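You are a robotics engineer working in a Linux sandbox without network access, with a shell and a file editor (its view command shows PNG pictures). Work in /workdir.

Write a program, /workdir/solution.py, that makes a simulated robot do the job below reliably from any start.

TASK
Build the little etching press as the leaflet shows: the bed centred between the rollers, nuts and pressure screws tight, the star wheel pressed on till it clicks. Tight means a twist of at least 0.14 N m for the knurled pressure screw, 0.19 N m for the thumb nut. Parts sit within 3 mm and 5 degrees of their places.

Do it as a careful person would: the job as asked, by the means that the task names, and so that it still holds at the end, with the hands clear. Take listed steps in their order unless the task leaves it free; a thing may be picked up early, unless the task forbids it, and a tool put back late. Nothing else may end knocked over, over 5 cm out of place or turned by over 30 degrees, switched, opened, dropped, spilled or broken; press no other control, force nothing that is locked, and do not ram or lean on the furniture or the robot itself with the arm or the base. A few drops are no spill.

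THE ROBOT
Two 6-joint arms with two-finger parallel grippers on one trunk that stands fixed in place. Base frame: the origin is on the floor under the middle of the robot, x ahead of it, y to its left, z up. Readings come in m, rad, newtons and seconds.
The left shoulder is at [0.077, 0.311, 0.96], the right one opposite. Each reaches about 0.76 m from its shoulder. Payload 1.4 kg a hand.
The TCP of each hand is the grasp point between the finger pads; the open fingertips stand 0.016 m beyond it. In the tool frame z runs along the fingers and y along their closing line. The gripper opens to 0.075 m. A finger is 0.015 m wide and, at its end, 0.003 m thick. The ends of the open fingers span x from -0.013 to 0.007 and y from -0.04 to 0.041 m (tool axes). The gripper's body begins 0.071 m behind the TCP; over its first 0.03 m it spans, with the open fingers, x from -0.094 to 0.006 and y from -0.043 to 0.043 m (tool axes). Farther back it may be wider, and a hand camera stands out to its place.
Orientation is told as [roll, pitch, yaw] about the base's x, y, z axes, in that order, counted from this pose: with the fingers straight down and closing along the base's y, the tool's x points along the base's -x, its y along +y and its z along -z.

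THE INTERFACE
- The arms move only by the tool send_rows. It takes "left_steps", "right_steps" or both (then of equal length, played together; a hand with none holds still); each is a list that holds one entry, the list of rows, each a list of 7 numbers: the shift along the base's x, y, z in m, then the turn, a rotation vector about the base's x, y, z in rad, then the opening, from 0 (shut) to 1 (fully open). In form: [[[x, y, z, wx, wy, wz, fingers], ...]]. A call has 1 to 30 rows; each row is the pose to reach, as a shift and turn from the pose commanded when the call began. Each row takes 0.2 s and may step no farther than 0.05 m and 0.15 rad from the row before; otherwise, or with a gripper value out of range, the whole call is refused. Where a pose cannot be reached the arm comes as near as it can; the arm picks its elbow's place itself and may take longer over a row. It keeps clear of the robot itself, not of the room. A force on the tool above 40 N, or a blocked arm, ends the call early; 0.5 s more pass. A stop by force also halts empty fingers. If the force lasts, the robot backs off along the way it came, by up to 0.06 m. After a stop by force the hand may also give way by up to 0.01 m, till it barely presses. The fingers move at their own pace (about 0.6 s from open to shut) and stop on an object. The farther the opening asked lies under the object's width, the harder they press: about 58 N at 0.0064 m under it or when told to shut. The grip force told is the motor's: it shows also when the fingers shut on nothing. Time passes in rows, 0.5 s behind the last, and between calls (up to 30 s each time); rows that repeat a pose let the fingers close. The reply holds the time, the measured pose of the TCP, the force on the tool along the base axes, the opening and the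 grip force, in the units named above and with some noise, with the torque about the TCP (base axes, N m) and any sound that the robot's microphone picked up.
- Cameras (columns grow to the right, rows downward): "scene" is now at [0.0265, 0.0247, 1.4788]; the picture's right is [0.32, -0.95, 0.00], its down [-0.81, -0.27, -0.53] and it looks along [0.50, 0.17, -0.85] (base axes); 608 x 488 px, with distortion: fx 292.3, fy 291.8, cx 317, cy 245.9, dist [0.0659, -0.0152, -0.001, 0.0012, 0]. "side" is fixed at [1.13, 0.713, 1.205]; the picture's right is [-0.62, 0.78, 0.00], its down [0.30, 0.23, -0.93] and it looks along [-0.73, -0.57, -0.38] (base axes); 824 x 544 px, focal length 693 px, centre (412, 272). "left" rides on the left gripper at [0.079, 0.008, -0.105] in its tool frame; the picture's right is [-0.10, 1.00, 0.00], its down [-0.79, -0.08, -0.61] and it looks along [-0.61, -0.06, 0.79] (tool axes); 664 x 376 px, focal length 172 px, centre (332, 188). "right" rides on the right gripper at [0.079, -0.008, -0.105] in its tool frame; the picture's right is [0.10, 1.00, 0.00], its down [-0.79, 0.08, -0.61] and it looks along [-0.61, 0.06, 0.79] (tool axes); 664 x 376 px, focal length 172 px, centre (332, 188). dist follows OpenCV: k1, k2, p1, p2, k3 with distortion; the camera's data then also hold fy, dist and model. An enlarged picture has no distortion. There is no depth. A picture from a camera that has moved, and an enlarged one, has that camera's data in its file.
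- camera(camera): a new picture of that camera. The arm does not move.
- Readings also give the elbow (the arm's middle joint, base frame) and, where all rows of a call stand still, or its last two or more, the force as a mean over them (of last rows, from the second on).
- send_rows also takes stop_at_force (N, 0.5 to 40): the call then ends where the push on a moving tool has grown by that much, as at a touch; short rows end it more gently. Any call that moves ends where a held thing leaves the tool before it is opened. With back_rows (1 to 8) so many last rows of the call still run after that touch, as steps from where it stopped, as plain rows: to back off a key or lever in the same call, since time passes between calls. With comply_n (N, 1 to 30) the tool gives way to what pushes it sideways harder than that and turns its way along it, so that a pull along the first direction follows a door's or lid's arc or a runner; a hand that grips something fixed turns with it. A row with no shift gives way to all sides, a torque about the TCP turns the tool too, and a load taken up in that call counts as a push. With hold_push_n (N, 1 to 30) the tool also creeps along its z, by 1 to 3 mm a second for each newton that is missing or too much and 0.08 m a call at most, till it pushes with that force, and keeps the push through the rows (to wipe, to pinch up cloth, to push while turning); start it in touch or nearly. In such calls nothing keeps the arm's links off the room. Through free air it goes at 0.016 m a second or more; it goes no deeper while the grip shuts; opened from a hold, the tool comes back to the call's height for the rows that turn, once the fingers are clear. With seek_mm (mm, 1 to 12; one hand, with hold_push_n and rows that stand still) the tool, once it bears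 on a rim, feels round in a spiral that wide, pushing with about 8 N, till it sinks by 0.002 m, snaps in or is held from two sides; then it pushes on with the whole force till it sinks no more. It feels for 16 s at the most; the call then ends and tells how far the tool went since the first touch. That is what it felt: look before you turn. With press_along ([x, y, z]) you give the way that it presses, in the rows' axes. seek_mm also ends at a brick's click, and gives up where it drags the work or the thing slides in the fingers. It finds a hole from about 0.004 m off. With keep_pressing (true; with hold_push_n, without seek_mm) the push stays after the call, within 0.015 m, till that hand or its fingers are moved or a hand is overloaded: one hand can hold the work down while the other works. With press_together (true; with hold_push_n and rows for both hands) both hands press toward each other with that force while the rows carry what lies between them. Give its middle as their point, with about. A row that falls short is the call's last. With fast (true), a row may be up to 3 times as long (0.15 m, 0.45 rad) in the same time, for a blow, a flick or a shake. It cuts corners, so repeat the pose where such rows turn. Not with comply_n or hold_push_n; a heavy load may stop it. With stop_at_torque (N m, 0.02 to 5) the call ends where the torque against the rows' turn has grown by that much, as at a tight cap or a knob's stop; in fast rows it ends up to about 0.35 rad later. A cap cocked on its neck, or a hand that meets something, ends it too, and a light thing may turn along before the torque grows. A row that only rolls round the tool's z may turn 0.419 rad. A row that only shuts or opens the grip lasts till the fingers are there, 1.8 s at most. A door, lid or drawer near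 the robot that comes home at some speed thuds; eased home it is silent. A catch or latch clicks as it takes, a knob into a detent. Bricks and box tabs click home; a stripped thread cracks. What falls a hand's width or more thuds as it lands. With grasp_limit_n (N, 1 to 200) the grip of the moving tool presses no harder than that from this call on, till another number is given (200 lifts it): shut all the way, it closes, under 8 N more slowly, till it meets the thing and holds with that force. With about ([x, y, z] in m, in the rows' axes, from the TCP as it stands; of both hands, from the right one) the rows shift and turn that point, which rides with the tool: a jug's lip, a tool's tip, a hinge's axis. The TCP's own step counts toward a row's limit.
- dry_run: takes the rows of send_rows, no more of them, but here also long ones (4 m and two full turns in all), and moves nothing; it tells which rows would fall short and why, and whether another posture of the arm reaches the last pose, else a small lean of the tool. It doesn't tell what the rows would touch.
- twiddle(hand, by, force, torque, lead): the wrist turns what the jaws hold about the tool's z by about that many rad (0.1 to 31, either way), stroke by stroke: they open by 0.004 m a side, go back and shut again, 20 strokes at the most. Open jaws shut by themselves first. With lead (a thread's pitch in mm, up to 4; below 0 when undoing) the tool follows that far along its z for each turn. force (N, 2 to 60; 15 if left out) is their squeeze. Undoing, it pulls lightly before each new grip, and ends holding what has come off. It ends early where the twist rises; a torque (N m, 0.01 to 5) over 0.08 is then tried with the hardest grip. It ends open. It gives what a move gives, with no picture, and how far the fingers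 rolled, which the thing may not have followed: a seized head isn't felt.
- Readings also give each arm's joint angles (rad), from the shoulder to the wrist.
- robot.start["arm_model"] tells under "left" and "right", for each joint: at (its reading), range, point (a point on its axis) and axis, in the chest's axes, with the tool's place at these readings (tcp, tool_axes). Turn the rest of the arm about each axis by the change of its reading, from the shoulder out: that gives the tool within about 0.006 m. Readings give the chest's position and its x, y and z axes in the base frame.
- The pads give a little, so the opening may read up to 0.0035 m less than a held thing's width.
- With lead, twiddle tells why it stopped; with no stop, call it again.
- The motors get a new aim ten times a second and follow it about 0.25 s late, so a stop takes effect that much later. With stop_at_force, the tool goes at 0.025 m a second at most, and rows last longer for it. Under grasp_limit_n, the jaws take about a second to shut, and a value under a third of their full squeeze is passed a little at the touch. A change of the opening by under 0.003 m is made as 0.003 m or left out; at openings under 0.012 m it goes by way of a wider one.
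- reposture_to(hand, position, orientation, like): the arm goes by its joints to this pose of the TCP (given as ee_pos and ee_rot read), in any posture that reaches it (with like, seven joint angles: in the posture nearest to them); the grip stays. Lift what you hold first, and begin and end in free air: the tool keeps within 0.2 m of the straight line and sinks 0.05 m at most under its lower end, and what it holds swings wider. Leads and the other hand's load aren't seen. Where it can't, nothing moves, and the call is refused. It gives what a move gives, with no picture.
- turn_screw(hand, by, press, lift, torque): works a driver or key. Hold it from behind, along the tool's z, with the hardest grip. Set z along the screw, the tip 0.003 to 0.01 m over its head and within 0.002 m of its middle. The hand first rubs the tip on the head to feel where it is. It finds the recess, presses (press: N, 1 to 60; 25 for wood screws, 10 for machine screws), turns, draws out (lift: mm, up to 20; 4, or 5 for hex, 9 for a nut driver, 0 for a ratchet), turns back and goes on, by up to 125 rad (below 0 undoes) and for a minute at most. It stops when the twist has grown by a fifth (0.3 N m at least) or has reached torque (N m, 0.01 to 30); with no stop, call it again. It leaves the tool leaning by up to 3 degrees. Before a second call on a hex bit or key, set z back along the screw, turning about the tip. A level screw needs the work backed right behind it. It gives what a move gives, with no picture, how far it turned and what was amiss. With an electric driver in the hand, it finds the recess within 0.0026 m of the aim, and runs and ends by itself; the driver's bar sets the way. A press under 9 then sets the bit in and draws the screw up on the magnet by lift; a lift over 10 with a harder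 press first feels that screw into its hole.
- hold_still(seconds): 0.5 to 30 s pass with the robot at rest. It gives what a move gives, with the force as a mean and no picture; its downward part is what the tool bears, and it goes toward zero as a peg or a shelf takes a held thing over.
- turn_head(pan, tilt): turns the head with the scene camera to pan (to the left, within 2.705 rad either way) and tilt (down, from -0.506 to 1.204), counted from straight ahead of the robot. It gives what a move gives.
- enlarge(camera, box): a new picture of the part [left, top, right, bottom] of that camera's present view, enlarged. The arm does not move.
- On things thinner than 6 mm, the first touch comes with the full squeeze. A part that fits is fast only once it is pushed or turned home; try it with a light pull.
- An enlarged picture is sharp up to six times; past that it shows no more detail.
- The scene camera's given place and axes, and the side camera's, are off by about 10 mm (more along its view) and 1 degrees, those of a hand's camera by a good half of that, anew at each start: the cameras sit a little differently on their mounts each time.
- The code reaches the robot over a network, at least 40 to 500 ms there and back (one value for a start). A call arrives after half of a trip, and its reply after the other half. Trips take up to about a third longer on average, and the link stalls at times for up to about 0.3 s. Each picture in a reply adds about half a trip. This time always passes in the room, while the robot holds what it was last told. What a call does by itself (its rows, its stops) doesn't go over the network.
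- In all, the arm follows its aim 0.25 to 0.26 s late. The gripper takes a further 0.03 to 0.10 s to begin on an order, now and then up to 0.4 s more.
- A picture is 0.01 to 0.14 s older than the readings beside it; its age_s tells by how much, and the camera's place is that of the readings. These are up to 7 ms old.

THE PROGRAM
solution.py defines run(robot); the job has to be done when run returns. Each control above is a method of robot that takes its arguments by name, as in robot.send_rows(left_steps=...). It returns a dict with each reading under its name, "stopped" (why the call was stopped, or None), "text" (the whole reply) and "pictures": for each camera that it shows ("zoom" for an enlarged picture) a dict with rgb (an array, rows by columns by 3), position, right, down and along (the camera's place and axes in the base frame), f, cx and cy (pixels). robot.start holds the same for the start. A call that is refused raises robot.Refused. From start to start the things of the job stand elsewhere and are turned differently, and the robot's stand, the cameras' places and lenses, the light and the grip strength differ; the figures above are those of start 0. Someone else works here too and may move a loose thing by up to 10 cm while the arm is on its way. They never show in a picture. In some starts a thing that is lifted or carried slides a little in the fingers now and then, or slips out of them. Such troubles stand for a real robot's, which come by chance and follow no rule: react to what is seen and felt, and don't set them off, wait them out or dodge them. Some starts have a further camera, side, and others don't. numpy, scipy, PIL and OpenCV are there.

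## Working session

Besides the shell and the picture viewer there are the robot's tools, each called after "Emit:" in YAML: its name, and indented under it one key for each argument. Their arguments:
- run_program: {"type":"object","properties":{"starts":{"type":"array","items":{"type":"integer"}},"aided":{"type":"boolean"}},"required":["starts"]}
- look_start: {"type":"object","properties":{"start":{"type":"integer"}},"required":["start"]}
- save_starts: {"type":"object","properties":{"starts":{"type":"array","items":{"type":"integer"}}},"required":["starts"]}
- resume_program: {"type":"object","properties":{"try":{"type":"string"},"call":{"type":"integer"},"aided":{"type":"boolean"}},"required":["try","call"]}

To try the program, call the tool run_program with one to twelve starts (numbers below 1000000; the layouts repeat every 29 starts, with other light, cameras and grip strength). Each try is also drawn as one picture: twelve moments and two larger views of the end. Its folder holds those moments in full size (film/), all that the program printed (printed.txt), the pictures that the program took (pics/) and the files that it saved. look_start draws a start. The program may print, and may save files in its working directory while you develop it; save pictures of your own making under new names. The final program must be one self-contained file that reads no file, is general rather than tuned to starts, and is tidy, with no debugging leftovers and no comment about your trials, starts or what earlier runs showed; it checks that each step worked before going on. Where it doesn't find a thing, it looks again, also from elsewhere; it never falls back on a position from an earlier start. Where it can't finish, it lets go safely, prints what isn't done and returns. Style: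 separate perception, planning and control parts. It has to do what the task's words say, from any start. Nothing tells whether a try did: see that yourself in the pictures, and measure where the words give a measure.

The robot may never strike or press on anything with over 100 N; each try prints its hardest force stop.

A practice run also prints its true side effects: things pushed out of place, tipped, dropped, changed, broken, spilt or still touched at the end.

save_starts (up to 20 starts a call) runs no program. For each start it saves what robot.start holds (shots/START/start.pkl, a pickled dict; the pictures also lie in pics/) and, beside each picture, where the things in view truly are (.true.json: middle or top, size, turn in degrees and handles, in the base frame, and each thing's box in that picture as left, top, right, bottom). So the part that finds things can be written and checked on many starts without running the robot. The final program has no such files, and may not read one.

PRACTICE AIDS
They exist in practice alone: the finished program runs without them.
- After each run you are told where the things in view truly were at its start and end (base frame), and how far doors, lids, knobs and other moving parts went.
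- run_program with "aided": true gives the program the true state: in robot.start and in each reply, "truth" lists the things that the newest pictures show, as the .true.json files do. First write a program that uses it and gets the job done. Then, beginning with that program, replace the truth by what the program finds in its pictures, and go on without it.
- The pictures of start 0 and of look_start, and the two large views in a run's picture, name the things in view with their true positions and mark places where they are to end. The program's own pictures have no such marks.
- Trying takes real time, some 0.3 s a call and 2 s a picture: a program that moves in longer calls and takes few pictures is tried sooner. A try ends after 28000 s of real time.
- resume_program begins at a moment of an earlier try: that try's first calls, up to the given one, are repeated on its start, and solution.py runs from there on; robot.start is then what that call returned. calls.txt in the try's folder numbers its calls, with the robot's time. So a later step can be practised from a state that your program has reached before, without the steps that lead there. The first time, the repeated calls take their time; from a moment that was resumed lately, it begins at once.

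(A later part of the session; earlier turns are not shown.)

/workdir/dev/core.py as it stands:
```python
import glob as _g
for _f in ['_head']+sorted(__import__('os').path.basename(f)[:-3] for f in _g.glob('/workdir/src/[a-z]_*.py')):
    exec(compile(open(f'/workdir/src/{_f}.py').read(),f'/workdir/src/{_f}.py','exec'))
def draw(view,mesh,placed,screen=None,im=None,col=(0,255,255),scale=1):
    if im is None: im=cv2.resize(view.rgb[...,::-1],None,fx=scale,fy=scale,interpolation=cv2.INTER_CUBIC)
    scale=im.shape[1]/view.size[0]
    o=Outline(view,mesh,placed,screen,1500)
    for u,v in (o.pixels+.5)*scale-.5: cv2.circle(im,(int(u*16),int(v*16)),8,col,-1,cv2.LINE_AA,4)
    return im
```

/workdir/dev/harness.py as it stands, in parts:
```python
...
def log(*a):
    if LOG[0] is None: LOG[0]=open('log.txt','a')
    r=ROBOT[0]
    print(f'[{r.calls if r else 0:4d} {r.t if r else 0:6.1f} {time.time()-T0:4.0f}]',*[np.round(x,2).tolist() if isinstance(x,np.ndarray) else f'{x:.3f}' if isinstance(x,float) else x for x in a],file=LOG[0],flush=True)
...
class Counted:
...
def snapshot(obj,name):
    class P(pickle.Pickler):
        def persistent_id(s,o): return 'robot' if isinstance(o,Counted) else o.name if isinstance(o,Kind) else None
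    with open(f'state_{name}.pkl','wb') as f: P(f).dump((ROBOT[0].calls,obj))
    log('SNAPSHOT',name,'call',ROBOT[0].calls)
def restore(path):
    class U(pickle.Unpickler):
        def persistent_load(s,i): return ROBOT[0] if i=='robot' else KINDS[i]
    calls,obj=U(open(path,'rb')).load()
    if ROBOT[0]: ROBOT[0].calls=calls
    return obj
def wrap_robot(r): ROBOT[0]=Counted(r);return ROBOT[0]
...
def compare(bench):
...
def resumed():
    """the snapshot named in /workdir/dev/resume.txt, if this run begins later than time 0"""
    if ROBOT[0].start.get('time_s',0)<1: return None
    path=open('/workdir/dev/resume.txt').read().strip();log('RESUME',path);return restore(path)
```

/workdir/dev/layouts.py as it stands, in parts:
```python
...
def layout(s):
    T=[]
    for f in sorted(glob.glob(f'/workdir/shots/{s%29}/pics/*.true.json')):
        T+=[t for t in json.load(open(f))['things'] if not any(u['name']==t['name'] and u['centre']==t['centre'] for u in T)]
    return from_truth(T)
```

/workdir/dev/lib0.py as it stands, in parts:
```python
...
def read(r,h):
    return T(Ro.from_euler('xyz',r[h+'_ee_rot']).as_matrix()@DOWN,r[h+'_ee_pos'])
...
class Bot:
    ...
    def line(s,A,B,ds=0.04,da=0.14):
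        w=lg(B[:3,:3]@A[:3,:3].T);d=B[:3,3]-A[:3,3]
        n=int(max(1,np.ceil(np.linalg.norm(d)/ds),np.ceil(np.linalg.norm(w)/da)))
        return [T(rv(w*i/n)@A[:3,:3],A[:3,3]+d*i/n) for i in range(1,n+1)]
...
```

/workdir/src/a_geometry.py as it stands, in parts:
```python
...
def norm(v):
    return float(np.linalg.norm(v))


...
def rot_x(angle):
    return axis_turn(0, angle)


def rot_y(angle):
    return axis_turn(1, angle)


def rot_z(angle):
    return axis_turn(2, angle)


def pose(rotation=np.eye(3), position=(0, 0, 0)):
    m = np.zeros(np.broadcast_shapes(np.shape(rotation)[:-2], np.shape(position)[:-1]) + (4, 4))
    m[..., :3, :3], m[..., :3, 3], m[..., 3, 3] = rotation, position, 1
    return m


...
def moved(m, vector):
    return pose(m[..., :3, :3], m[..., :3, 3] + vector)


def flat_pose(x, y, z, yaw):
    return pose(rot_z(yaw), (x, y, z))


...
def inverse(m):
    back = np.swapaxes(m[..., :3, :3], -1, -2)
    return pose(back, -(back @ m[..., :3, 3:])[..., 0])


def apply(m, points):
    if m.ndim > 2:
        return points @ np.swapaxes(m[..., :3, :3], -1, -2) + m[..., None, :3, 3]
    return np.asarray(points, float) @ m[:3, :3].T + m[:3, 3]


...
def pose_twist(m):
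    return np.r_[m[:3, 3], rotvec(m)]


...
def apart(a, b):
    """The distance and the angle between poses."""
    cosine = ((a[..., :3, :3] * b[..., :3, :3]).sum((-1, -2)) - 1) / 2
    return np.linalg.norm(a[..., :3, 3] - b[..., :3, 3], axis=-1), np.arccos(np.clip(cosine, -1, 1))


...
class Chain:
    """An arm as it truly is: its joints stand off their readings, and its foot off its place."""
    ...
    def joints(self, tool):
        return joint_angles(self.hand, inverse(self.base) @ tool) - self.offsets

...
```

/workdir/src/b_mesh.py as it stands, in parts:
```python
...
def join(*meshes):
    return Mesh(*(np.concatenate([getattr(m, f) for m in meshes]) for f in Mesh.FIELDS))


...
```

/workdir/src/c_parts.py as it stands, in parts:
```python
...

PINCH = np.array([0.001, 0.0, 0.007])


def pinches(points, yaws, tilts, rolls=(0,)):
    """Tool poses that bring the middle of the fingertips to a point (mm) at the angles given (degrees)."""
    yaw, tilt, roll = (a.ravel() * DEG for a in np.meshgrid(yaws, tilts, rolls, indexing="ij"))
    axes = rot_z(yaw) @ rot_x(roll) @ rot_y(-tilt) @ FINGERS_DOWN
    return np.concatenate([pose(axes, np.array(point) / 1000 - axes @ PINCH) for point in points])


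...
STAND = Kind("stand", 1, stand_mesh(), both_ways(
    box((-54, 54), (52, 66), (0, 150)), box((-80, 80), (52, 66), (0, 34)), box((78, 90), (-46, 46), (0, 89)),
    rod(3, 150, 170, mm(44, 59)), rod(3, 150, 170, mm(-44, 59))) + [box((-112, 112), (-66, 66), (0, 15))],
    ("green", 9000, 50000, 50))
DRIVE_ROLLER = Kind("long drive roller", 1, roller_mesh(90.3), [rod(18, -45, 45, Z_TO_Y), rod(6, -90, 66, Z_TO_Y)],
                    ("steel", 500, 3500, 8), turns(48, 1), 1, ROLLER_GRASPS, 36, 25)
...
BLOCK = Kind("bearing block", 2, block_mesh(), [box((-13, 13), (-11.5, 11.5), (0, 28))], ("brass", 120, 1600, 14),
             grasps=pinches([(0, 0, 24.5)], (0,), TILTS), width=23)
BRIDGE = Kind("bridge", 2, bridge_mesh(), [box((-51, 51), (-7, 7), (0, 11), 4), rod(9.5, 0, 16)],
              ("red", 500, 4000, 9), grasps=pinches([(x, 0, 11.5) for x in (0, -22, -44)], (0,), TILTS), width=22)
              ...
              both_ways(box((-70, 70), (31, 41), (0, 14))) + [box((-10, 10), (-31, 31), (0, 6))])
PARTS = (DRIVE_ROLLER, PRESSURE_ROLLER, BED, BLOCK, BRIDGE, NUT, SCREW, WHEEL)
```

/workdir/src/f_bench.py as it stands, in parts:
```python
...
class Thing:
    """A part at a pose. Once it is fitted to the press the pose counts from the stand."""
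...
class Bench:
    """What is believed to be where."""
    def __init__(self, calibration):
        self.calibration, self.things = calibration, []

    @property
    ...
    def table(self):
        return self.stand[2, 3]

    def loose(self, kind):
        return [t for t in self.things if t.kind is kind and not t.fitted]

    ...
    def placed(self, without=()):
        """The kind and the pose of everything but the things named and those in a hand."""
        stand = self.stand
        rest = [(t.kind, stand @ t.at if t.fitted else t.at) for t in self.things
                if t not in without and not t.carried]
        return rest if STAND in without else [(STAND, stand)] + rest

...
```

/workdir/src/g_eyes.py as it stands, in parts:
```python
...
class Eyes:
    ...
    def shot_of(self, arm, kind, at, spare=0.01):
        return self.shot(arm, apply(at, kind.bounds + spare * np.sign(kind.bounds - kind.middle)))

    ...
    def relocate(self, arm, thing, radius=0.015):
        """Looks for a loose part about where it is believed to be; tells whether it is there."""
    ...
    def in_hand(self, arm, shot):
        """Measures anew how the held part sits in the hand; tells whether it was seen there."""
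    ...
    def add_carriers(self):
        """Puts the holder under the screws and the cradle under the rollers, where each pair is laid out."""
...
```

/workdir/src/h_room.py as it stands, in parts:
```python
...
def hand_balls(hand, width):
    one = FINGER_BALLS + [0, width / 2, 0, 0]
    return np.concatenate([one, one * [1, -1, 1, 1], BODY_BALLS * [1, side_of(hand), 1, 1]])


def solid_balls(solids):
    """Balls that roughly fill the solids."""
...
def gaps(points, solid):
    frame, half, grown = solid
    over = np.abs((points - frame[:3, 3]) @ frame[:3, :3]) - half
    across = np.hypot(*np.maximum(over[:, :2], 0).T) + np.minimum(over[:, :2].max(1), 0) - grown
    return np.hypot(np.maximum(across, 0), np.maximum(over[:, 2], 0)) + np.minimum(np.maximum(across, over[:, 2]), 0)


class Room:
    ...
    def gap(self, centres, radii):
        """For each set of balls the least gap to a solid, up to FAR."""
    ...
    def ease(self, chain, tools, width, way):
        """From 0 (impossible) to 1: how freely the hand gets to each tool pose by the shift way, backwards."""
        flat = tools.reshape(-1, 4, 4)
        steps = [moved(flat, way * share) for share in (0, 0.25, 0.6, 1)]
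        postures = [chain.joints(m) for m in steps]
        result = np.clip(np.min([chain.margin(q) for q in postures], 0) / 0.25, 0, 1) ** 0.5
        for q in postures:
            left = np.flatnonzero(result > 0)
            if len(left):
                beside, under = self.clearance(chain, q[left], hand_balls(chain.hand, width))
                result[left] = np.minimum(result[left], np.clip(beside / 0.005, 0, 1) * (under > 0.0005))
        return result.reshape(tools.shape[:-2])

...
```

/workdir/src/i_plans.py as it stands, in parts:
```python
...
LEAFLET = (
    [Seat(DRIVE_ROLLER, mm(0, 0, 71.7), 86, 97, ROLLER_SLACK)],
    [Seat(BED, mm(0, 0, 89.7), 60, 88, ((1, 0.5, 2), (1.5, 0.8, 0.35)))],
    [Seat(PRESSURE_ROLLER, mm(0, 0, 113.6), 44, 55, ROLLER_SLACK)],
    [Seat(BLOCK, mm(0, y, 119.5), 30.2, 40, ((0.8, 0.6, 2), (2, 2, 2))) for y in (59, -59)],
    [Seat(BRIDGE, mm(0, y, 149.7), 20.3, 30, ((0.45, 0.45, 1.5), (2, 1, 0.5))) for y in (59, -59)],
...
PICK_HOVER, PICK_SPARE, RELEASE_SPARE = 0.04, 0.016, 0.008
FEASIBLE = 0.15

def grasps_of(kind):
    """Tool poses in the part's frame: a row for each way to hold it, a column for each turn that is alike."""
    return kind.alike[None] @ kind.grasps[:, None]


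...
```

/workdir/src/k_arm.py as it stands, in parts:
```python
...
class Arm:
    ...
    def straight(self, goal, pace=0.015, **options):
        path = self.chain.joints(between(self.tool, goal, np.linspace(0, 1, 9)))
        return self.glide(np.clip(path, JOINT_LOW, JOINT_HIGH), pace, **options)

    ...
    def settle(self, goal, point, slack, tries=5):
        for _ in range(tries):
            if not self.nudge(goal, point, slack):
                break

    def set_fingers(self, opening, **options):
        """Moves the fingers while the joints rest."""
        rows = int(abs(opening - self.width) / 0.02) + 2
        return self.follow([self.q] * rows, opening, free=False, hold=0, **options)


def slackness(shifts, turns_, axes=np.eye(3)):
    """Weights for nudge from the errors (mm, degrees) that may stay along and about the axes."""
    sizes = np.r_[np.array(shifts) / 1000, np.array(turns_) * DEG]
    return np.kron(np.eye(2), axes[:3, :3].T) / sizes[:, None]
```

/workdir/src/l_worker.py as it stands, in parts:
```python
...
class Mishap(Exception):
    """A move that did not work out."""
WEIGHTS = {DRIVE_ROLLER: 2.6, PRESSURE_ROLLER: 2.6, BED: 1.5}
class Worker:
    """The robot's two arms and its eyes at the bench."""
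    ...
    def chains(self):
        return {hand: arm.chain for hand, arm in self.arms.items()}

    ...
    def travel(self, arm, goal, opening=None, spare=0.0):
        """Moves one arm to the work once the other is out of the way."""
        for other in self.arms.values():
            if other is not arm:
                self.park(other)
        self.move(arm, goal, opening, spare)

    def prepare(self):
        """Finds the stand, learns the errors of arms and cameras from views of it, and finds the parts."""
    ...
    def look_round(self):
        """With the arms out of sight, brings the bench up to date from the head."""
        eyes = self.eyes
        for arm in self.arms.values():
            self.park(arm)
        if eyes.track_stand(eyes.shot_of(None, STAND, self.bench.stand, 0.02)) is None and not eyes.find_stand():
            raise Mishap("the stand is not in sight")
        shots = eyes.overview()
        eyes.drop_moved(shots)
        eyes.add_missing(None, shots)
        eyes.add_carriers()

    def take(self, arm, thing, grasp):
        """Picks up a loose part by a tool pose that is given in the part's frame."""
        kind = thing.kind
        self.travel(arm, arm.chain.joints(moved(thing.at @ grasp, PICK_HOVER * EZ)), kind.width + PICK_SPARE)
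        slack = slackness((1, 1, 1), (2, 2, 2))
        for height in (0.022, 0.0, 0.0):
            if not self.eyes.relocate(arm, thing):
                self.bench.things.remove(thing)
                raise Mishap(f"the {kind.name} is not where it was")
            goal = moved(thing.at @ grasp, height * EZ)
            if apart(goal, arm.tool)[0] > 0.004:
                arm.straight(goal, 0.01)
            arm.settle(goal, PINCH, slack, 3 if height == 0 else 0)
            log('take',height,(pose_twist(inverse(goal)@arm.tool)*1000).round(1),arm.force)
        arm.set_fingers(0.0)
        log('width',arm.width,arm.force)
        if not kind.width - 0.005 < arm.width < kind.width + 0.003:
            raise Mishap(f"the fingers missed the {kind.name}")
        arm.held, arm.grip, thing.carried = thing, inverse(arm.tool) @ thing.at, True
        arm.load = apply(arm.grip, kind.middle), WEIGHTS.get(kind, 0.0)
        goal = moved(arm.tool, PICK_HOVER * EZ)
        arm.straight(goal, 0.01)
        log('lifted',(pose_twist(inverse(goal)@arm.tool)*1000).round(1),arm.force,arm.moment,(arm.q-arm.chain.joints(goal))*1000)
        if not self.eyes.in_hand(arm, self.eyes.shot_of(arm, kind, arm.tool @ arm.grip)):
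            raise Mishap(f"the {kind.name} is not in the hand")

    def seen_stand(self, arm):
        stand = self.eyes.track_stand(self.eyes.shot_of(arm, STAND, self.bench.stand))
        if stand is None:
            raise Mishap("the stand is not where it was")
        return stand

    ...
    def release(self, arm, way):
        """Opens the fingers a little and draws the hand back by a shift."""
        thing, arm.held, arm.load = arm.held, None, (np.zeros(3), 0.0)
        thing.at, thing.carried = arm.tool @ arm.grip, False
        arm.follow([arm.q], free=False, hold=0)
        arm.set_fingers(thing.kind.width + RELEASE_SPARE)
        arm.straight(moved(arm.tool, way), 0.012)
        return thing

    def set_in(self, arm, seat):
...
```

```bash
cd /workdir && python - <<'E'
p='/workdir/src/c_parts.py';s=open(p).read()
s=s.replace('''PINCH = np.array([0.001, 0.0, 0.007])


def pinches(points, yaws, tilts, rolls=(0,)):
    """Tool poses that bring the middle of the fingertips to a point (mm) at the angles given (degrees)."""
    yaw, tilt, roll = (a.ravel() * DEG for a in np.meshgrid(yaws, tilts, rolls, indexing="ij"))
    axes = rot_z(yaw) @ rot_x(roll) @ rot_y(-tilt) @ FINGERS_DOWN
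    return np.concatenate([pose(axes, np.array(point) / 1000 - axes @ PINCH) for point in points])
''','''PINCH, NAIL = np.array([0.001, 0.0, 0.007]), np.array([0.004, 0.0, 0.0145])


def pinches(points, yaws, tilts, by=PINCH):
    """Tool poses that bring a place between the fingertips to the points (mm) at the angles given (degrees)."""
    yaw, tilt = (a.ravel() * DEG for a in np.meshgrid(yaws, tilts, indexing="ij"))
    axes = rot_z(yaw) @ rot_y(-tilt) @ FINGERS_DOWN
    return np.concatenate([pose(axes, np.array(point) / 1000 - axes @ by) for point in points])
''')
s=s.replace('''PARTS = (DRIVE''','''MAKESHIFT_GRASPS = {
    BLOCK: (pinches([(0, 0, 20)], range(0, 180, 15), range(0, 56, 5)), 0.048),
    BRIDGE: (np.concatenate([pinches([(0, 0, 12)], range(0, 180, 15), range(0, 56, 5), NAIL),
                             pinches([(-48, 0, 3)], range(-24, 25, 8), range(30, 51, 5), NAIL)]), 0.04)}
PARTS = (DRIVE''')
open(p,'w').write(s)
p='/workdir/src/h_room.py';s=open(p).read()
s=s.replace("(under > 0.0005)","(under > -0.001)")
open(p,'w').write(s)
p='/workdir/src/i_plans.py';s=open(p).read()
i=s.index('def grasps_of(kind):')
s=s[:i]+'''def alike_grasps(kind, grasps):
    """Tool poses in the part's frame: a row for each way to hold it, a column for each turn that is alike."""
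    return kind.alike[None] @ grasps[:, None]


def resting_ease(room, chain, at, grasps, opening):
    """How easily a hand takes a part from a pose on the table, or leaves it there, by each of the grasps."""
    return room.ease(chain, moved(at, max(room.table - at[2, 3], 0) * EZ) @ grasps, opening, PICK_HOVER * EZ)


def seating_ease(bench, chain, seat, grasps):
    way = bench.stand[:3, :3] @ seat.out * seat.hover
    at = moved(bench.stand @ seat.at, way * (0.06 if seat.kind is DRIVE_ROLLER else 0))
    return bench.room().ease(chain, at @ grasps, seat.kind.width + RELEASE_SPARE, way)


def merits(grasps):
    """Of two ways to hold a part, that near its middle and with the more upright fingers is the better."""
    off = np.linalg.norm(apply(grasps, PINCH[None])[:, 0, :2], axis=1)
    return 1 - 6 * (off - off.min()) - 0.3 * np.abs(np.arccos(-grasps[:, 2, 2]) - 15 * DEG)


def jointly(*eases):
    least = np.min(eases, 0)
    return (least > FEASIBLE) * (least + 0.2 * np.mean(eases, 0))


def middling(eases):
    """The index of the best of a ring of values; of equal ones, that with the best neighbours."""
    around = sum(np.roll(eases, k) / (1 + abs(k)) for k in range(-4, 5))
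    return int((eases + 0.02 * around).argmax())


class Transfer:
    """One hand takes a thing by a grasp, and brings it to a seat or else to a spot on the table."""

    def __init__(self, worth, hand, thing, grasp, seat=None, spot=None, makeshift=False):
        self.worth, self.hand, self.thing, self.grasp = worth, hand, thing, grasp
        self.seat, self.spot, self.makeshift = seat, spot, makeshift
        self.opening = MAKESHIFT_GRASPS[thing.kind][1] if makeshift else thing.kind.width + PICK_SPARE


def best_of(transfers):
    return max((t for t in transfers if t.worth > 0), key=lambda t: t.worth, default=None)


def direct_transfer(bench, chains, seats):
    """The easiest way to fill one of the seats without putting the part down between, or None."""
    kind, options = seats[0].kind, []
    grasps = alike_grasps(kind, kind.grasps)
    for hand, chain in chains.items():
        puts = [seating_ease(bench, chain, seat, grasps).max(1) for seat in seats]
        for thing in bench.loose(kind) if np.max(puts) > FEASIBLE else ():
            take = resting_ease(bench.room(), chain, thing.at, grasps, kind.width + PICK_SPARE)
            for seat, put in zip(seats, puts):
                worth = jointly(take.max(1), put) * merits(kind.grasps)
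                k = worth.argmax()
                options.append(Transfer(worth[k], hand, thing, grasps[k, middling(take[k])], seat))
    return best_of(options)


def free_spots(bench, thing, count=24):
    """Poses, well spread over the ground that the kit covers, in which the thing would lie clear of the rest."""
    kind, room = thing.kind, bench.room([thing])
    grid = np.array([(x, y, bench.table) for x in np.arange(0.2, 0.66, 0.02) for y in np.arange(-0.4, 0.6, 0.02)])
    grid = grid[bench.covers(grid) & (room.gap(grid[:, None], min(kind.radius, 0.035)) > 0.025)]
    chosen = [int(np.linalg.norm(grid - [0.36, bench.stand[1, 3], bench.table], axis=1).argmin())] if len(grid) else []
    while 0 < len(chosen) < min(count, len(grid)):
        chosen.append(int(np.linalg.norm(grid[:, None] - grid[chosen], axis=2).min(1).argmax()))
    balls, height = solid_balls(kind.solids), -kind.bounds[:, 2].min()
    yaws = np.arange(0, max(YAW_GUESSES[kind]) + 1, 30) * DEG
    spots = [flat_pose(x, y, z + height, yaw) for x, y, z in grid[chosen] for yaw in yaws]
    return [spot for spot in spots if room.gap(apply(spot, balls[:, :3]), balls[:, 3]) > 0.015]


def best_few(worths, count=10):
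    order = np.argsort(-worths)
    good = order[worths[order] > 0]
    return good[::max(1, len(good) // count)] if len(good) > 3 * count else good[:count]


def staging_transfer(bench, chains, seats):
    """A way to move a part to where some hand can take it for one of the seats, or None."""
    kind, options = seats[0].kind, []
    proper, finals = alike_grasps(kind, kind.grasps), {}
    for hand, chain in chains.items():
        put = np.max([seating_ease(bench, chain, seat, proper).max(1) for seat in seats], 0)
        rows = best_few(jointly(put) * merits(kind.grasps))
        if len(rows):
            finals[hand] = proper[rows], put[rows], merits(kind.grasps)[rows]
    ways = [(False, kind.grasps, kind.width + PICK_SPARE)] + [(True, *MAKESHIFT_GRASPS[kind])] * (kind in MAKESHIFT_GRASPS)
    for (makeshift, singles, opening), thing, hand in itertools.product(ways, bench.loose(kind), HANDS):
        if makeshift and best_of(options) and best_of(options).worth > 0.5:
            break
        room, grasps = bench.room([thing]), alike_grasps(kind, singles)
        take = resting_ease(room, chains[hand], thing.at, grasps, opening)
        rows = best_few(jointly(take.max(1)) * merits(singles))
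        for spot in free_spots(bench, thing) if len(rows) else ():
            later = max((jointly(resting_ease(room, chains[h], spot, g, kind.width + PICK_SPARE).max(1), put) * merit).max()
                        for h, (g, put, merit) in finals.items()) if finals else 0
            if later > 0:
                leave = resting_ease(room, chains[hand], spot, grasps[rows], opening).max(1)
                worth = jointly(take[rows].max(1), leave) * merits(singles)[rows] * later
                worth *= (1 - 0.3 * norm(spot[:3, 3] - thing.at[:3, 3])) * (0.6 if makeshift else 1)
                k = rows[worth.argmax()]
                options.append(Transfer(worth.max(), hand, thing, grasps[k, middling(take[k])], None, spot, makeshift))
    return best_of(options)
'''
open(p,'w').write(s)
p='/workdir/src/f_bench.py';s=open(p).read()
s=s.replace('''        self.calibration, self.things = calibration, []
''','''        self.calibration, self.things, self.ground = calibration, [], np.zeros((0, 2), np.float32)

    def note_ground(self):
        """Wherever things lie there is table; so there is between them."""
        feet = [apply(at, kind.bounds)[:, :2] for kind, at in self.placed()]
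        self.ground = cv2.convexHull(np.concatenate([self.ground] + feet).astype(np.float32))[:, 0]

    def covers(self, points):
        return np.array([cv2.pointPolygonTest(self.ground, (float(x), float(y)), False) >= 0 for x, y, _ in points])
''')
open(p,'w').write(s)
p='/workdir/src/l_worker.py';s=open(p).read()
s=s.replace('''        eyes.add_carriers()
''','''        eyes.add_carriers()
        self.bench.note_ground()
''')
open(p,'w').write(s)
E
cat > dev/p4.py <<'E'
from layouts import *;import time,sys
class Cal0:
    def stand(s): return s.S
def bench_of(s):
    c=Cal0();b=Bench(c)
    for k,m in layout(s):
        if k is STAND: c.S=m
        else: b.things.append(Thing(k,m))
    b.note_ground();return b
CH={h:Chain(h) for h in HANDS}
if __name__=='__main__':
  for s in map(int,sys.argv[1:]):
    b=bench_of(s);line=[]
    for g in LEAFLET:
        seats=list(g);k=g[0].kind
        while seats and b.loose(k):
            t=direct_transfer(b,CH,seats)
            if not t:
                t0=time.time();t=staging_transfer(b,CH,seats)
                if t:
                    line.append(f'{k.name[-6:]} {t.hand[0]}{"*"*t.makeshift} {t.worth:.2f} ({t.spot[0,3]:.2f},{t.spot[1,3]:.2f}) {time.time()-t0:.0f}s');t.thing.at=t.spot;t=direct_transfer(b,CH,seats)
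            if t: th,seat=t.thing,t.seat
            else: th,seat=b.loose(k)[0],seats[0];line.append('FAIL '+k.name)
            th.at,th.fitted=seat.at,True;seats.remove(seat)
    print(s,' | '.join(line),flush=True)
E
cd dev && (export OMP_NUM_THREADS=1; python p4.py $(seq 0 2 28) > /tmp/a.txt & python p4.py $(seq 1 2 28) > /tmp/b.txt; wait; sort -n /tmp/a.txt /tmp/b.txt)
```

```text
0 bridge l* 0.78 (0.58,0.40) 2s
1 
2 bridge l* 0.74 (0.58,0.32) 2s
4 bridge l* 0.66 (0.58,0.18) 1s
6 Traceback (most recent call last):
  File "/workdir/dev/p4.py", line 19, in <module>
    t0=time.time();t=staging_transfer(b,CH,seats)
                     ~~~~~~~~~~~~~~~~^^^^^^^^^^^^
  File "/workdir/src/i_plans.py", line 154, in staging_transfer
    ways = [(False, kind.grasps, kind.width + PICK_SPARE)] + [(True, *MAKESHIFT_GRASPS[kind])] * (kind in MAKESHIFT_GRASPS)
                                                                      ~~~~~~~~~~~~~~~~^^^^^^
KeyError: <core.Kind object at 0x7f21900bcaf0>
Traceback (most recent call last):
  File "/workdir/dev/p4.py", line 19, in <module>
    t0=time.time();t=staging_transfer(b,CH,seats)
                     ~~~~~~~~~~~~~~~~^^^^^^^^^^^^
  File "/workdir/src/i_plans.py", line 154, in staging_transfer
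    ways = [(False, kind.grasps, kind.width + PICK_SPARE)] + [(True, *MAKESHIFT_GRASPS[kind])] * (kind in MAKESHIFT_GRASPS)
                                                                      ~~~~~~~~~~~~~~~~^^^^^^
KeyError: <core.Kind object at 0x7f027fd19e50>
```

```bash
cd /workdir && python - <<'E'
p='/workdir/src/i_plans.py';s=open(p).read()
s=s.replace('''    ways = [(False, kind.grasps, kind.width + PICK_SPARE)] + [(True, *MAKESHIFT_GRASPS[kind])] * (kind in MAKESHIFT_GRASPS)
''','''    ways = [(False, kind.grasps, kind.width + PICK_SPARE)]
    if kind in MAKESHIFT_GRASPS:
        ways.append((True, *MAKESHIFT_GRASPS[kind]))
''')
open(p,'w').write(s)
E
cd dev && (export OMP_NUM_THREADS=1; python p4.py $(seq 0 2 28) > /tmp/a.txt & python p4.py $(seq 1 2 28) > /tmp/b.txt; wait; sort -n /tmp/a.txt /tmp/b.txt)
```

```text
0 bridge l* 0.78 (0.58,0.40) 2s
1 
2 bridge l* 0.74 (0.58,0.32) 2s
3  screw r 1.13 (0.32,-0.18) 1s
4 bridge l* 0.66 (0.58,0.18) 1s
5  block r* 0.34 (0.64,-0.08) 1s | FAIL bridge | mb nut r 1.23 (0.40,-0.12) 2s |  screw r 1.03 (0.40,-0.12) 2s
6 
7  block r 0.79 (0.32,-0.14) 1s
8 roller l 1.29 (0.54,0.28) 5s
9  block r 0.70 (0.36,-0.32) 1s | bridge l* 0.36 (0.64,0.50) 1s | mb nut r 1.24 (0.42,-0.18) 2s |  screw r 1.25 (0.50,-0.10) 2s
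10 bridge l* 0.77 (0.56,0.14) 2s
11 bridge l* 0.65 (0.56,0.44) 1s | bridge l* 0.75 (0.58,0.26) 2s
12 
13 bridge l* 0.63 (0.64,0.38) 1s | mb nut r 1.16 (0.38,-0.16) 1s |  screw r 1.07 (0.44,-0.10) 1s |  screw r 1.02 (0.50,-0.16) 0s
14 bridge l* 0.63 (0.58,0.18) 2s | bridge l* 0.71 (0.42,0.12) 2s
15  block l* 0.47 (0.52,0.26) 1s
16 bridge l* 0.70 (0.62,0.24) 1s
17 bridge l* 0.55 (0.64,0.20) 1s | bridge l* 0.24 (0.48,0.12) 1s
18 bridge l* 0.66 (0.64,0.30) 2s |  screw r 1.26 (0.42,-0.12) 3s
19 bridge l* 0.76 (0.56,0.30) 2s | mb nut r 1.30 (0.38,-0.14) 2s
20 roller l 1.30 (0.42,0.56) 6s |  block r 0.59 (0.30,-0.06) 1s | bridge l* 0.74 (0.48,0.54) 2s
21 FAIL bridge
22 FAIL bearing block
23  block r* 0.37 (0.48,0.00) 1s | bridge l* 0.66 (0.58,0.42) 2s |  screw r 1.28 (0.40,-0.10) 3s
24 
25 bridge l* 0.63 (0.64,0.28) 1s | mb nut r 1.21 (0.38,-0.22) 2s
26  block r 0.69 (0.46,-0.22) 1s |  screw r 1.16 (0.36,-0.24) 2s
27  screw r 1.33 (0.44,-0.08) 3s
28 roller l 1.29 (0.34,0.30) 5s | bridge l* 0.75 (0.60,0.28) 1s
```

```bash
cd /workdir && python - <<'E'
p='/workdir/src/l_worker.py';s=open(p).read()
i=s.index('    def take(self, arm, thing, grasp):');j=s.index('    def seen_stand(self, arm):')
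s=s[:i]+'''    def take(self, transfer):
        """Picks up a loose part; returns the arm that holds it."""
        arm, thing, grasp, kind = self.arms[transfer.hand], transfer.thing, transfer.grasp, transfer.thing.kind
        self.travel(arm, arm.chain.joints(moved(thing.at @ grasp, PICK_HOVER * EZ)), transfer.opening)
        slack = slackness((1, 1, 1), (2, 2, 2))
        for height in (0.022, 0.0, 0.0):
            if not self.eyes.relocate(arm, thing):
                self.bench.things.remove(thing)
                raise Mishap(f"the {kind.name} is not where it was")
            goal = moved(thing.at @ grasp, height * EZ)
            if apart(goal, arm.tool)[0] > 0.004:
                arm.straight(goal, 0.01)
            arm.settle(goal, PINCH, slack, 3 if height == 0 else 0)
            log('take',height,(pose_twist(inverse(goal)@arm.tool)*1000).round(1),arm.force)
        arm.set_fingers(0.0)
        log('width',arm.width,arm.force)
        least, most = (0.008, 0.04) if transfer.makeshift else (kind.width - 0.005, kind.width + 0.003)
        if not least < arm.width < most:
            raise Mishap(f"the fingers missed the {kind.name}")
        arm.held, arm.grip, thing.carried = thing, inverse(arm.tool) @ thing.at, True
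        arm.load = apply(arm.grip, kind.middle), WEIGHTS.get(kind, 0.0)
        goal = moved(arm.tool, PICK_HOVER * EZ)
        arm.straight(goal, 0.01)
        log('lifted',(pose_twist(inverse(goal)@arm.tool)*1000).round(1),arm.force,arm.moment,(arm.q-arm.chain.joints(goal))*1000)
        if not self.eyes.in_hand(arm, self.eyes.shot_of(arm, kind, arm.tool @ arm.grip)) and not transfer.makeshift:
            raise Mishap(f"the {kind.name} is not in the hand")
        return arm

    def set_down(self, arm, spot):
        """Leaves the held part at a spot on the table."""
        kind = arm.held.kind
        grasps = kind.alike @ inverse(arm.grip)
        goal = spot @ grasps[middling(resting_ease(self.bench.room(), arm.chain, spot, grasps, arm.width + RELEASE_SPARE))]
        self.travel(arm, arm.chain.joints(moved(goal, PICK_HOVER * EZ)))
        arm.straight(moved(goal, 0.006 * EZ), 0.01)
        arm.straight(moved(goal, -0.004 * EZ), 0.004, free=False)
        log('down',(pose_twist(inverse(goal)@arm.tool)*1000).round(1),arm.force)
        thing = self.release(arm, PICK_HOVER * EZ)
        thing.at = spot
        if not self.eyes.relocate(arm, thing):
            self.bench.things.remove(thing)
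            raise Mishap(f"the {kind.name} did not stay where it was put")

'''+s[j:]
s=s.replace('''        thing, arm.held, arm.load = arm.held, None, (np.zeros(3), 0.0)
''','''        thing, arm.held, arm.load = arm.held, None, (np.zeros(3), 0.0)
''').replace("arm.set_fingers(thing.kind.width + RELEASE_SPARE)","arm.set_fingers(arm.width + RELEASE_SPARE + 0.001)")
open(p,'w').write(s)
E
cat > solution.py <<'E'
import sys; sys.path.insert(0,'/workdir/dev')
from harness import *
def run(robot):
    robot=wrap_robot(robot)
    st=resumed()
    if st: w,todo=st
    else:
        w=Worker(robot);w.prepare();compare(w.bench);todo=[(i,j) for i,g in enumerate(LEAFLET) for j in range(len(g))]
    fails=0
    while todo and todo[0][0]<5 and fails<3:
        snapshot((w,todo),14-len(todo)+0)
        try:
            seats=[LEAFLET[i][j] for i,j in todo if i==todo[0][0]]
            t=direct_transfer(w.bench,w.chains,seats) or staging_transfer(w.bench,w.chains,seats)
            if t is None: print('no transfer',seats[0].kind.name);break
            log('PLAN',t.hand,t.thing.kind.name,t.worth,(apply(t.grasp,PINCH)*1000).round(),'tilt',math.acos(-t.grasp[2,2])/DEG,t.makeshift,t.spot is not None and t.spot[:3,3])
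            arm=w.take(t)
            if not t.seat: w.set_down(arm,t.spot);continue
            w.set_in(arm,t.seat)
            todo.remove((todo[0][0],LEAFLET[todo[0][0]].index(t.seat)))
        except Mishap as e:
            print('MISHAP',e);log('MISHAP',e);fails+=1
            if any(a.held for a in w.arms.values()): break
            w.look_round()
    snapshot((w,todo),'end')
E
python -c "import solution"
```

```text
(no output)
```

Emit:
run_program:
  starts: [28,17]

```text
start 28: the program ran to its end; ended at 108 s after 88 calls; force stops 0; side effects: mp stand is still touched; mp lower is still touched; picture: runs/019_start28/film.png
truly, at the start (base frame, m): press stand middle [0.43, 0.147, 0.825], turned 94.0 degrees; long drive roller middle [0.414, 0.457, 0.765], turned 4.0 degrees; short pressure roller middle [0.491, 0.46, 0.765], turned 165.0 degrees; press bed middle [0.518, 0.3, 0.751], turned -94.0 degrees; bearing block middle [0.432, -0.001, 0.754], turned -37.0 degrees; bridge middle [0.667, 0.257, 0.748], turned 172.0 degrees; bearing block middle [0.53, -0.301, 0.754], turned -163.0 degrees; bridge middle [0.62, 0.46, 0.748], turned -28.0 degrees; knurled pressure screw middle [0.65, -0.188, 0.768], turned -57.0 degrees; thumb nut middle [0.43, -0.097, 0.747], turned 23.0 degrees; thumb nut middle [0.472, -0.179, 0.747], turned -84.0 degrees; knurled pressure screw middle [0.683, -0.238, 0.768], turned -57.0 degrees; thumb nut middle [0.389, -0.245, 0.747], turned -91.0 degrees; thumb nut middle [0.346, -0.114, 0.747], turned -108.0 degrees; star wheel middle [0.577, -0.049, 0.754], turned -31.0 degrees; roller cradle middle [0.453, 0.465, 0.747], turned -96.0 degrees
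truly, at the end (base frame, m): press stand middle [0.43, 0.147, 0.825], turned 94.0 degrees; long drive roller middle [0.432, 0.134, 0.826], turned 3.0 degrees; short pressure roller middle [0.491, 0.461, 0.765], turned 176.0 degrees; press bed middle [0.518, 0.3, 0.751], turned -94.0 degrees; bearing block middle [0.432, -0.001, 0.754], turned -37.0 degrees; bridge middle [0.667, 0.257, 0.748], turned 172.0 degrees; bearing block middle [0.53, -0.301, 0.754], turned -163.0 degrees; bridge middle [0.62, 0.46, 0.748], turned -28.0 degrees; knurled pressure screw middle [0.65, -0.188, 0.768], turned -57.0 degrees; thumb nut middle [0.43, -0.097, 0.747], turned 23.0 degrees; thumb nut middle [0.472, -0.179, 0.747], turned -84.0 degrees; knurled pressure screw middle [0.683, -0.238, 0.768], turned -57.0 degrees; thumb nut middle [0.389, -0.245, 0.747], turned -91.0 degrees; thumb nut middle [0.346, -0.114, 0.747], turned -108.0 degrees; star wheel middle [0.577, -0.049, 0.754], turned -31.0 degrees; roller cradle middle [0.453, 0.465, 0.747], turned -96.0 degrees
MISHAP blocked

start 17: the program ran to its end; ended at 273 s after 210 calls; force stops 0; side effects: mp block0 is still touched; picture: runs/019_start17/film.png
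truly, at the start (base frame, m): press stand middle [0.584, -0.02, 0.825], turned -97.0 degrees; long drive roller middle [0.49, 0.316, 0.765], turned 9.0 degrees; short pressure roller middle [0.566, 0.326, 0.765], turned 169.0 degrees; press bed middle [0.527, 0.159, 0.751], turned -94.0 degrees; bearing block middle [0.423, -0.099, 0.754], turned 33.0 degrees; bridge middle [0.735, 0.446, 0.748], turned 25.0 degrees; bearing block middle [0.489, -0.197, 0.754], turned 125.0 degrees; bridge middle [0.786, 0.306, 0.748], turned 77.0 degrees; knurled pressure screw middle [0.696, -0.372, 0.768], turned -96.0 degrees; thumb nut middle [0.462, -0.327, 0.747], turned -117.0 degrees; thumb nut middle [0.513, -0.299, 0.747], turned -98.0 degrees; knurled pressure screw middle [0.689, -0.431, 0.768], turned -96.0 degrees; thumb nut middle [0.561, -0.423, 0.747], turned -96.0 degrees; thumb nut middle [0.414, -0.354, 0.747], turned -103.0 degrees; star wheel middle [0.664, -0.239, 0.754], turned -39.0 degrees; roller cradle middle [0.528, 0.327, 0.747], turned -91.0 degrees
truly, at the end (base frame, m): press stand middle [0.584, -0.02, 0.825], turned -97.0 degrees; long drive roller middle [0.582, -0.033, 0.812], turned -7.0 degrees; short pressure roller middle [0.584, -0.02, 0.854], turned -6.0 degrees; press bed middle [0.583, -0.021, 0.841], turned -97.0 degrees; bearing block middle [0.578, -0.081, 0.901], turned 82.0 degrees; bridge middle [0.735, 0.446, 0.748], turned 25.0 degrees; bearing block middle [0.489, -0.197, 0.754], turned 125.0 degrees; bridge middle [0.786, 0.306, 0.748], turned 77.0 degrees; knurled pressure screw middle [0.696, -0.372, 0.768], turned -96.0 degrees; thumb nut middle [0.462, -0.327, 0.747], turned -117.0 degrees; thumb nut middle [0.513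, -0.299, 0.747], turned -98.0 degrees; knurled pressure screw middle [0.689, -0.431, 0.768], turned -96.0 degrees; thumb nut middle [0.561, -0.423, 0.747], turned -96.0 degrees; thumb nut middle [0.414, -0.354, 0.747], turned -103.0 degrees; star wheel middle [0.664, -0.239, 0.754], turned -39.0 degrees; leaflet middle [0.875, 0.018, 0.873], turned -92.0 degrees
MISHAP blocked
```

```bash
cd /workdir/runs/ && sed -n '/SNAPSHOT/,$p' 019_start28/log.txt | grep -E "PLAN|line|lower|->|bring|down|MISH" | cut -c1-170; echo; sed -n '/SNAPSHOT/,$p' 019_start17/log.txt | grep -E "PLAN|lower|bring|down|MISH|seated" | cut -c1-170; tail -22 019_start17/log.txt | cut -c1-170
```

```text
[  66   62.2   81] PLAN left long drive roller 0.209 [1.0, 12.0, 3.0] tilt 21.091 False False
[  76   87.8   93] bring ease 0.372
[  79   92.7   99] line [-3.0, 1.3, 4.5, 9.0, 15.4, -4.3]
[  82   97.5  102]   -> [-0.3, 0.2, -1.4, 0.2, 7.4, -2.5]
[  83   97.5  103] line [-1.1, -0.6, -1.7, 2.2, 8.4, -4.9]
[  84   99.0  104]   -> [-0.5, -0.0, -0.5, 1.9, 5.5, -2.1]
[  85  100.8  107] lower 0.077 [0.1, -0.1, 77.1, 1.2, -0.3, -0.7] [0.6, -0.2, -1.7]
[  86  103.2  109] lower 0.047 [-0.5, 0.3, 47.6, -1.1, -3.0, -0.0] [0.7, -0.5, -2.1]
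[  87  105.7  111] lower 0.017 [-0.7, 0.4, 17.4, 2.3, 1.6, -0.2] [0.5, -0.5, -2.4]
[  88  107.7  114] lower -0.003 [-0.4, -0.2, 12.6, -7.1, -11.1, 0.0] [-9.9, 5.4, 14.2]
[  88  107.7  114] MISHAP blocked

[  66   62.1   78] PLAN left long drive roller 1.137 [-0.0, 0.0, 3.0] tilt 26.031 False False
[  79   91.4   93] bring ease 0.880
[  91  108.1  111] lower 0.077 [-0.4, -0.0, 77.3, 2.6, 6.1, -1.0] [-0.5, 0.0, -2.4]
[  92  110.5  114] lower 0.047 [-0.3, 1.1, 48.9, 1.8, -2.7, 2.9] [-0.6, 0.3, -2.0]
[  93  113.0  117] lower 0.017 [-0.8, -0.5, 17.7, 1.6, 2.5, 0.3] [0.6, 0.2, -2.4]
[  94  115.0  119] lower -0.003 [-0.5, -1.8, 5.7, -17.2, 0.4, 2.1] [-0.2, 0.9, 1.3]
[  99  120.0  124] seated [0.5, -0.6, 1.2, -1.6, -4.1, 0.8]
[  99  120.0  124] PLAN left bed 0.851 [104.0, -0.0, 19.0] tilt 30.000 False False
[ 114  140.0  140] bring ease 0.990
[ 128  159.2  159] lower 0.051 [0.4, 1.0, 44.9, 3.8, 4.8, 3.7] [4.1, -2.1, -1.3]
[ 129  161.4  161] lower 0.021 [-0.4, -2.1, 19.2, -1.2, 3.5, -2.2] [3.6, -1.5, -1.3]
[ 130  163.5  163] lower -0.003 [2.5, 0.4, 0.4, -1.7, -5.0, 2.9] [0.5, -0.4, 1.8]
[ 135  168.2  168] seated [3.1, -1.6, 0.6, -2.2, 2.2, 4.6]
[ 135  168.2  169] PLAN left short pressure roller 0.748 [0.0, 0.0, 3.0] tilt 25.000 False False
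[ 151  190.6  184] bring ease 0.994
[ 180  228.1  220] lower 0.035 [1.7, -0.4, 39.8, -4.9, -10.5, 2.7] [3.5, -2.5, -2.4]
[ 181  230.9  223] lower -0.003 [-0.3, -1.5, 7.2, -7.4, -8.0, 0.1] [-0.8, -0.5, -2.1]
[ 186  235.0  228] seated [0.9, -0.7, 0.4, 2.2, 4.9, -3.4]
[ 186  235.0  228] PLAN right bearing block 0.594 [0.0, 0.0, 24.0] tilt 50.000 False False
[ 200  258.8  244] bring ease 0.759
[ 210  272.6  258] lower 0.021 [-0.2, -0.0, 26.4, -0.1, -9.0, 0.8] [0.0, -0.3, 0.7]
[ 210  272.6  258] MISHAP blocked
[ 189  245.9  235] lying 82 right bearing block 0.82 e154 f566 [424.0, -95.9, 738.0] -55.8
[ 190  247.9  235] take 0.022 [3.2, -2.3, 3.1, 3.3, 3.3, 0.3] [-1.2, -0.5, 1.0]
[ 191  247.9  236] lying 83 right bearing block 0.80 e134 f591 [425.0, -98.2, 738.2] -55.8
[ 193  251.2  238] take 0.000 [-0.2, -0.3, -0.4, -2.0, -4.2, -4.5] [0.3, -0.2, -0.1]
[ 194  251.2  239] lying 84 right bearing block 0.84 e140 f618 [423.8, -95.5, 738.9] -55.3
[ 197  255.3  241] take 0.000 [-0.8, 0.8, 0.5, -1.9, 1.7, -11.2] [-0.1, -0.1, 0.5]
[ 198  256.5  242] width 0.022 [0.7, -0.4, -0.6]
[ 199  258.8  243] lifted [1.1, 1.0, 1.4, 0.2, -1.0, -5.9] [0.4, 0.2, -2.4] [-0.04, -0.06, -0.05] [-0.84, 7.79, -6.18, -1.97, 1.1, -6.68]
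[ 200  258.8  244] close 85 right bearing block 0.78 n488 f765 [0.2, 0.4, -0.1, -25.5, -4.2, 10.4]
[ 200  258.8  244] bring ease 0.759
[ 202  263.1  249] track 86 right 0.71 n433 f244 innov [1.7, -2.6, -0.3, -3.1, -0.6, -3.3] resid [1.3, -1.8, -0.1, -2.0, -0.9, -2.8]
[ 203  263.1  250] close 87 right bearing block 0.79 n561 f913 [0.2, 0.1, -0.0, 1.7, -0.4, -0.4]
[ 203  263.1  250] close 88 right stand 0.85 n57 f913 [0.8, -0.0, 0.2, -0.1, -2.5, -0.7]
[ 203  263.1  250] line [-6.0, 2.3, 0.7, -3.7, 21.8, 6.1]
[ 205  266.6  252]   -> [-0.2, 0.4, 0.0, 10.4, 2.3, -6.3]
[ 206  266.6  253] close 89 right bearing block 0.83 n523 f889 [0.0, 0.1, -0.0, 1.7, 0.7, 1.8]
[ 206  266.6  253] close 90 right stand 0.83 n58 f889 [0.5, 0.7, 0.4, -1.1, -1.5, -1.1]
[ 206  266.6  253] line [-0.4, -0.5, -0.5, 13.1, 4.5, -3.4]
[ 209  270.7  256]   -> [0.1, 0.1, 0.5, 2.4, 0.3, 11.4]
[ 210  272.6  258] lower 0.021 [-0.2, -0.0, 26.4, -0.1, -9.0, 0.8] [0.0, -0.3, 0.7]
[ 210  272.6  258] MISHAP blocked
[ 210  272.6  258] SNAPSHOT end call 210
```

```bash
cd /workdir/dev && cat > q2.py <<'E'
from harness import *
w,todo=restore('/workdir/runs/019_start28/state_end.pkl');b=w.bench;a=w.arms['left']
B=hand_balls('left',a.width);P=apply(inverse(b.stand)@a.tool,B[:,:3])
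for k,sol in enumerate(STAND.solids):
    g=gaps(P,sol)-B[:,3];i=g.argmin()
    if g[i]<.02: print(k,(sol[0][:3,3]*1000).round(),'gap %.1f'%(g[i]*1000),'ball',(B[i]*1000).round(),'at',(P[i]*1000).round())
T=inverse(b.stand)@a.tool;print((T[:3,:3]).round(2),(T[:3,3]*1000).round())
for p in [(44,59,170),(-44,59,170),(44,-59,170),(-44,-59,170),(0,-52,150),(0,52,150)]: print(p,(apply(inverse(T),np.array(p)/1000)*1000).round())
E
python q2.py; ls /workdir/runs/019_start28/film; sed -n '/151 /,/180 /p' /workdir/runs/019_start17/log.txt | grep -E "line|->|pressure" | cut -c1-150
```

```text
0 [ 0. 59. 75.] gap 13.8 ball [ -6. -17. -77.  11.] at [-57.  27. 148.]
1 [ -0. -59.  75.] gap 2.2 ball [-82. -31. -52.  10.] at [-67. -52. 139.]
7 [-44. -59. 160.] gap 3.7 ball [-81.   0. -77.  11.] at [-52. -44. 175.]
8 [-44.  59. 160.] gap 12.5 ball [  24.    3. -120.    9.] at [-58.  68. 187.]
[[ 0.13  0.86  0.5 ]
 [ 0.96  0.02 -0.27]
 [-0.24  0.51 -0.82]] [-3. 12. 92.]
(44, 59, 170) [ 32.  81. -53.]
(-44, 59, 170) [ 21.   6. -97.]
(44, -59, 170) [-81.  79. -21.]
(-44, -59, 170) [-93.   4. -65.]
(0, -52, 150) [-75.  32. -28.]
(0, 52, 150) [ 25.  33. -57.]
00_0s.png
01_8s.png
02_14s.png
03_27s.png
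04_41s.png
05_47s.png
06_62s.png
07_67s.png
08_79s.png
09_93s.png
10_99s.png
11_108s.png
[ 151  190.6  184] close 70 left short pressure roller 0.78 n366 f342 [0.4, -0.4, -0.4, 14.7, 0.7, 2.4]
[ 154  195.3  190] close 72 left short pressure roller 0.76 n320 f300 [0.1, -0.1, 0.1, 0.5, 5.1, 0.8]
[ 154  195.3  190] line [-4.3, -5.0, 6.0, 3.4, 3.6, -9.6]
[ 160  204.0  197]   -> [1.2, -0.9, 2.9, 5.2, -14.1, 10.1]
[ 161  204.0  197] close 74 left short pressure roller 0.78 n357 f328 [-0.0, 0.5, 0.2, -21.7, -0.7, 3.2]
[ 161  204.0  198] line [2.0, 1.1, 2.5, -16.6, -13.8, 6.1]
[ 166  210.7  203]   -> [-0.1, 3.5, -0.5, 4.1, -7.9, 4.2]
[ 167  210.7  204] close 76 left short pressure roller 0.76 n377 f348 [-0.0, -0.1, -0.1, -0.1, -0.4, -0.3]
[ 167  210.7  204] line [0.9, 4.8, -0.7, 3.9, -8.1, 5.7]
[ 173  219.0  211]   -> [0.7, -1.0, 0.7, -7.0, 18.9, -1.2]
[ 174  219.0  212] close 78 left short pressure roller 0.77 n352 f327 [-0.0, -0.1, -0.0, -0.6, -3.2, -0.2]
[ 174  219.0  212] line [-0.5, -1.4, 1.2, -6.2, 18.1, -1.1]
[ 179  225.6  217]   -> [6.5, -2.6, 20.9, -16.0, -27.8, 1.7]
```

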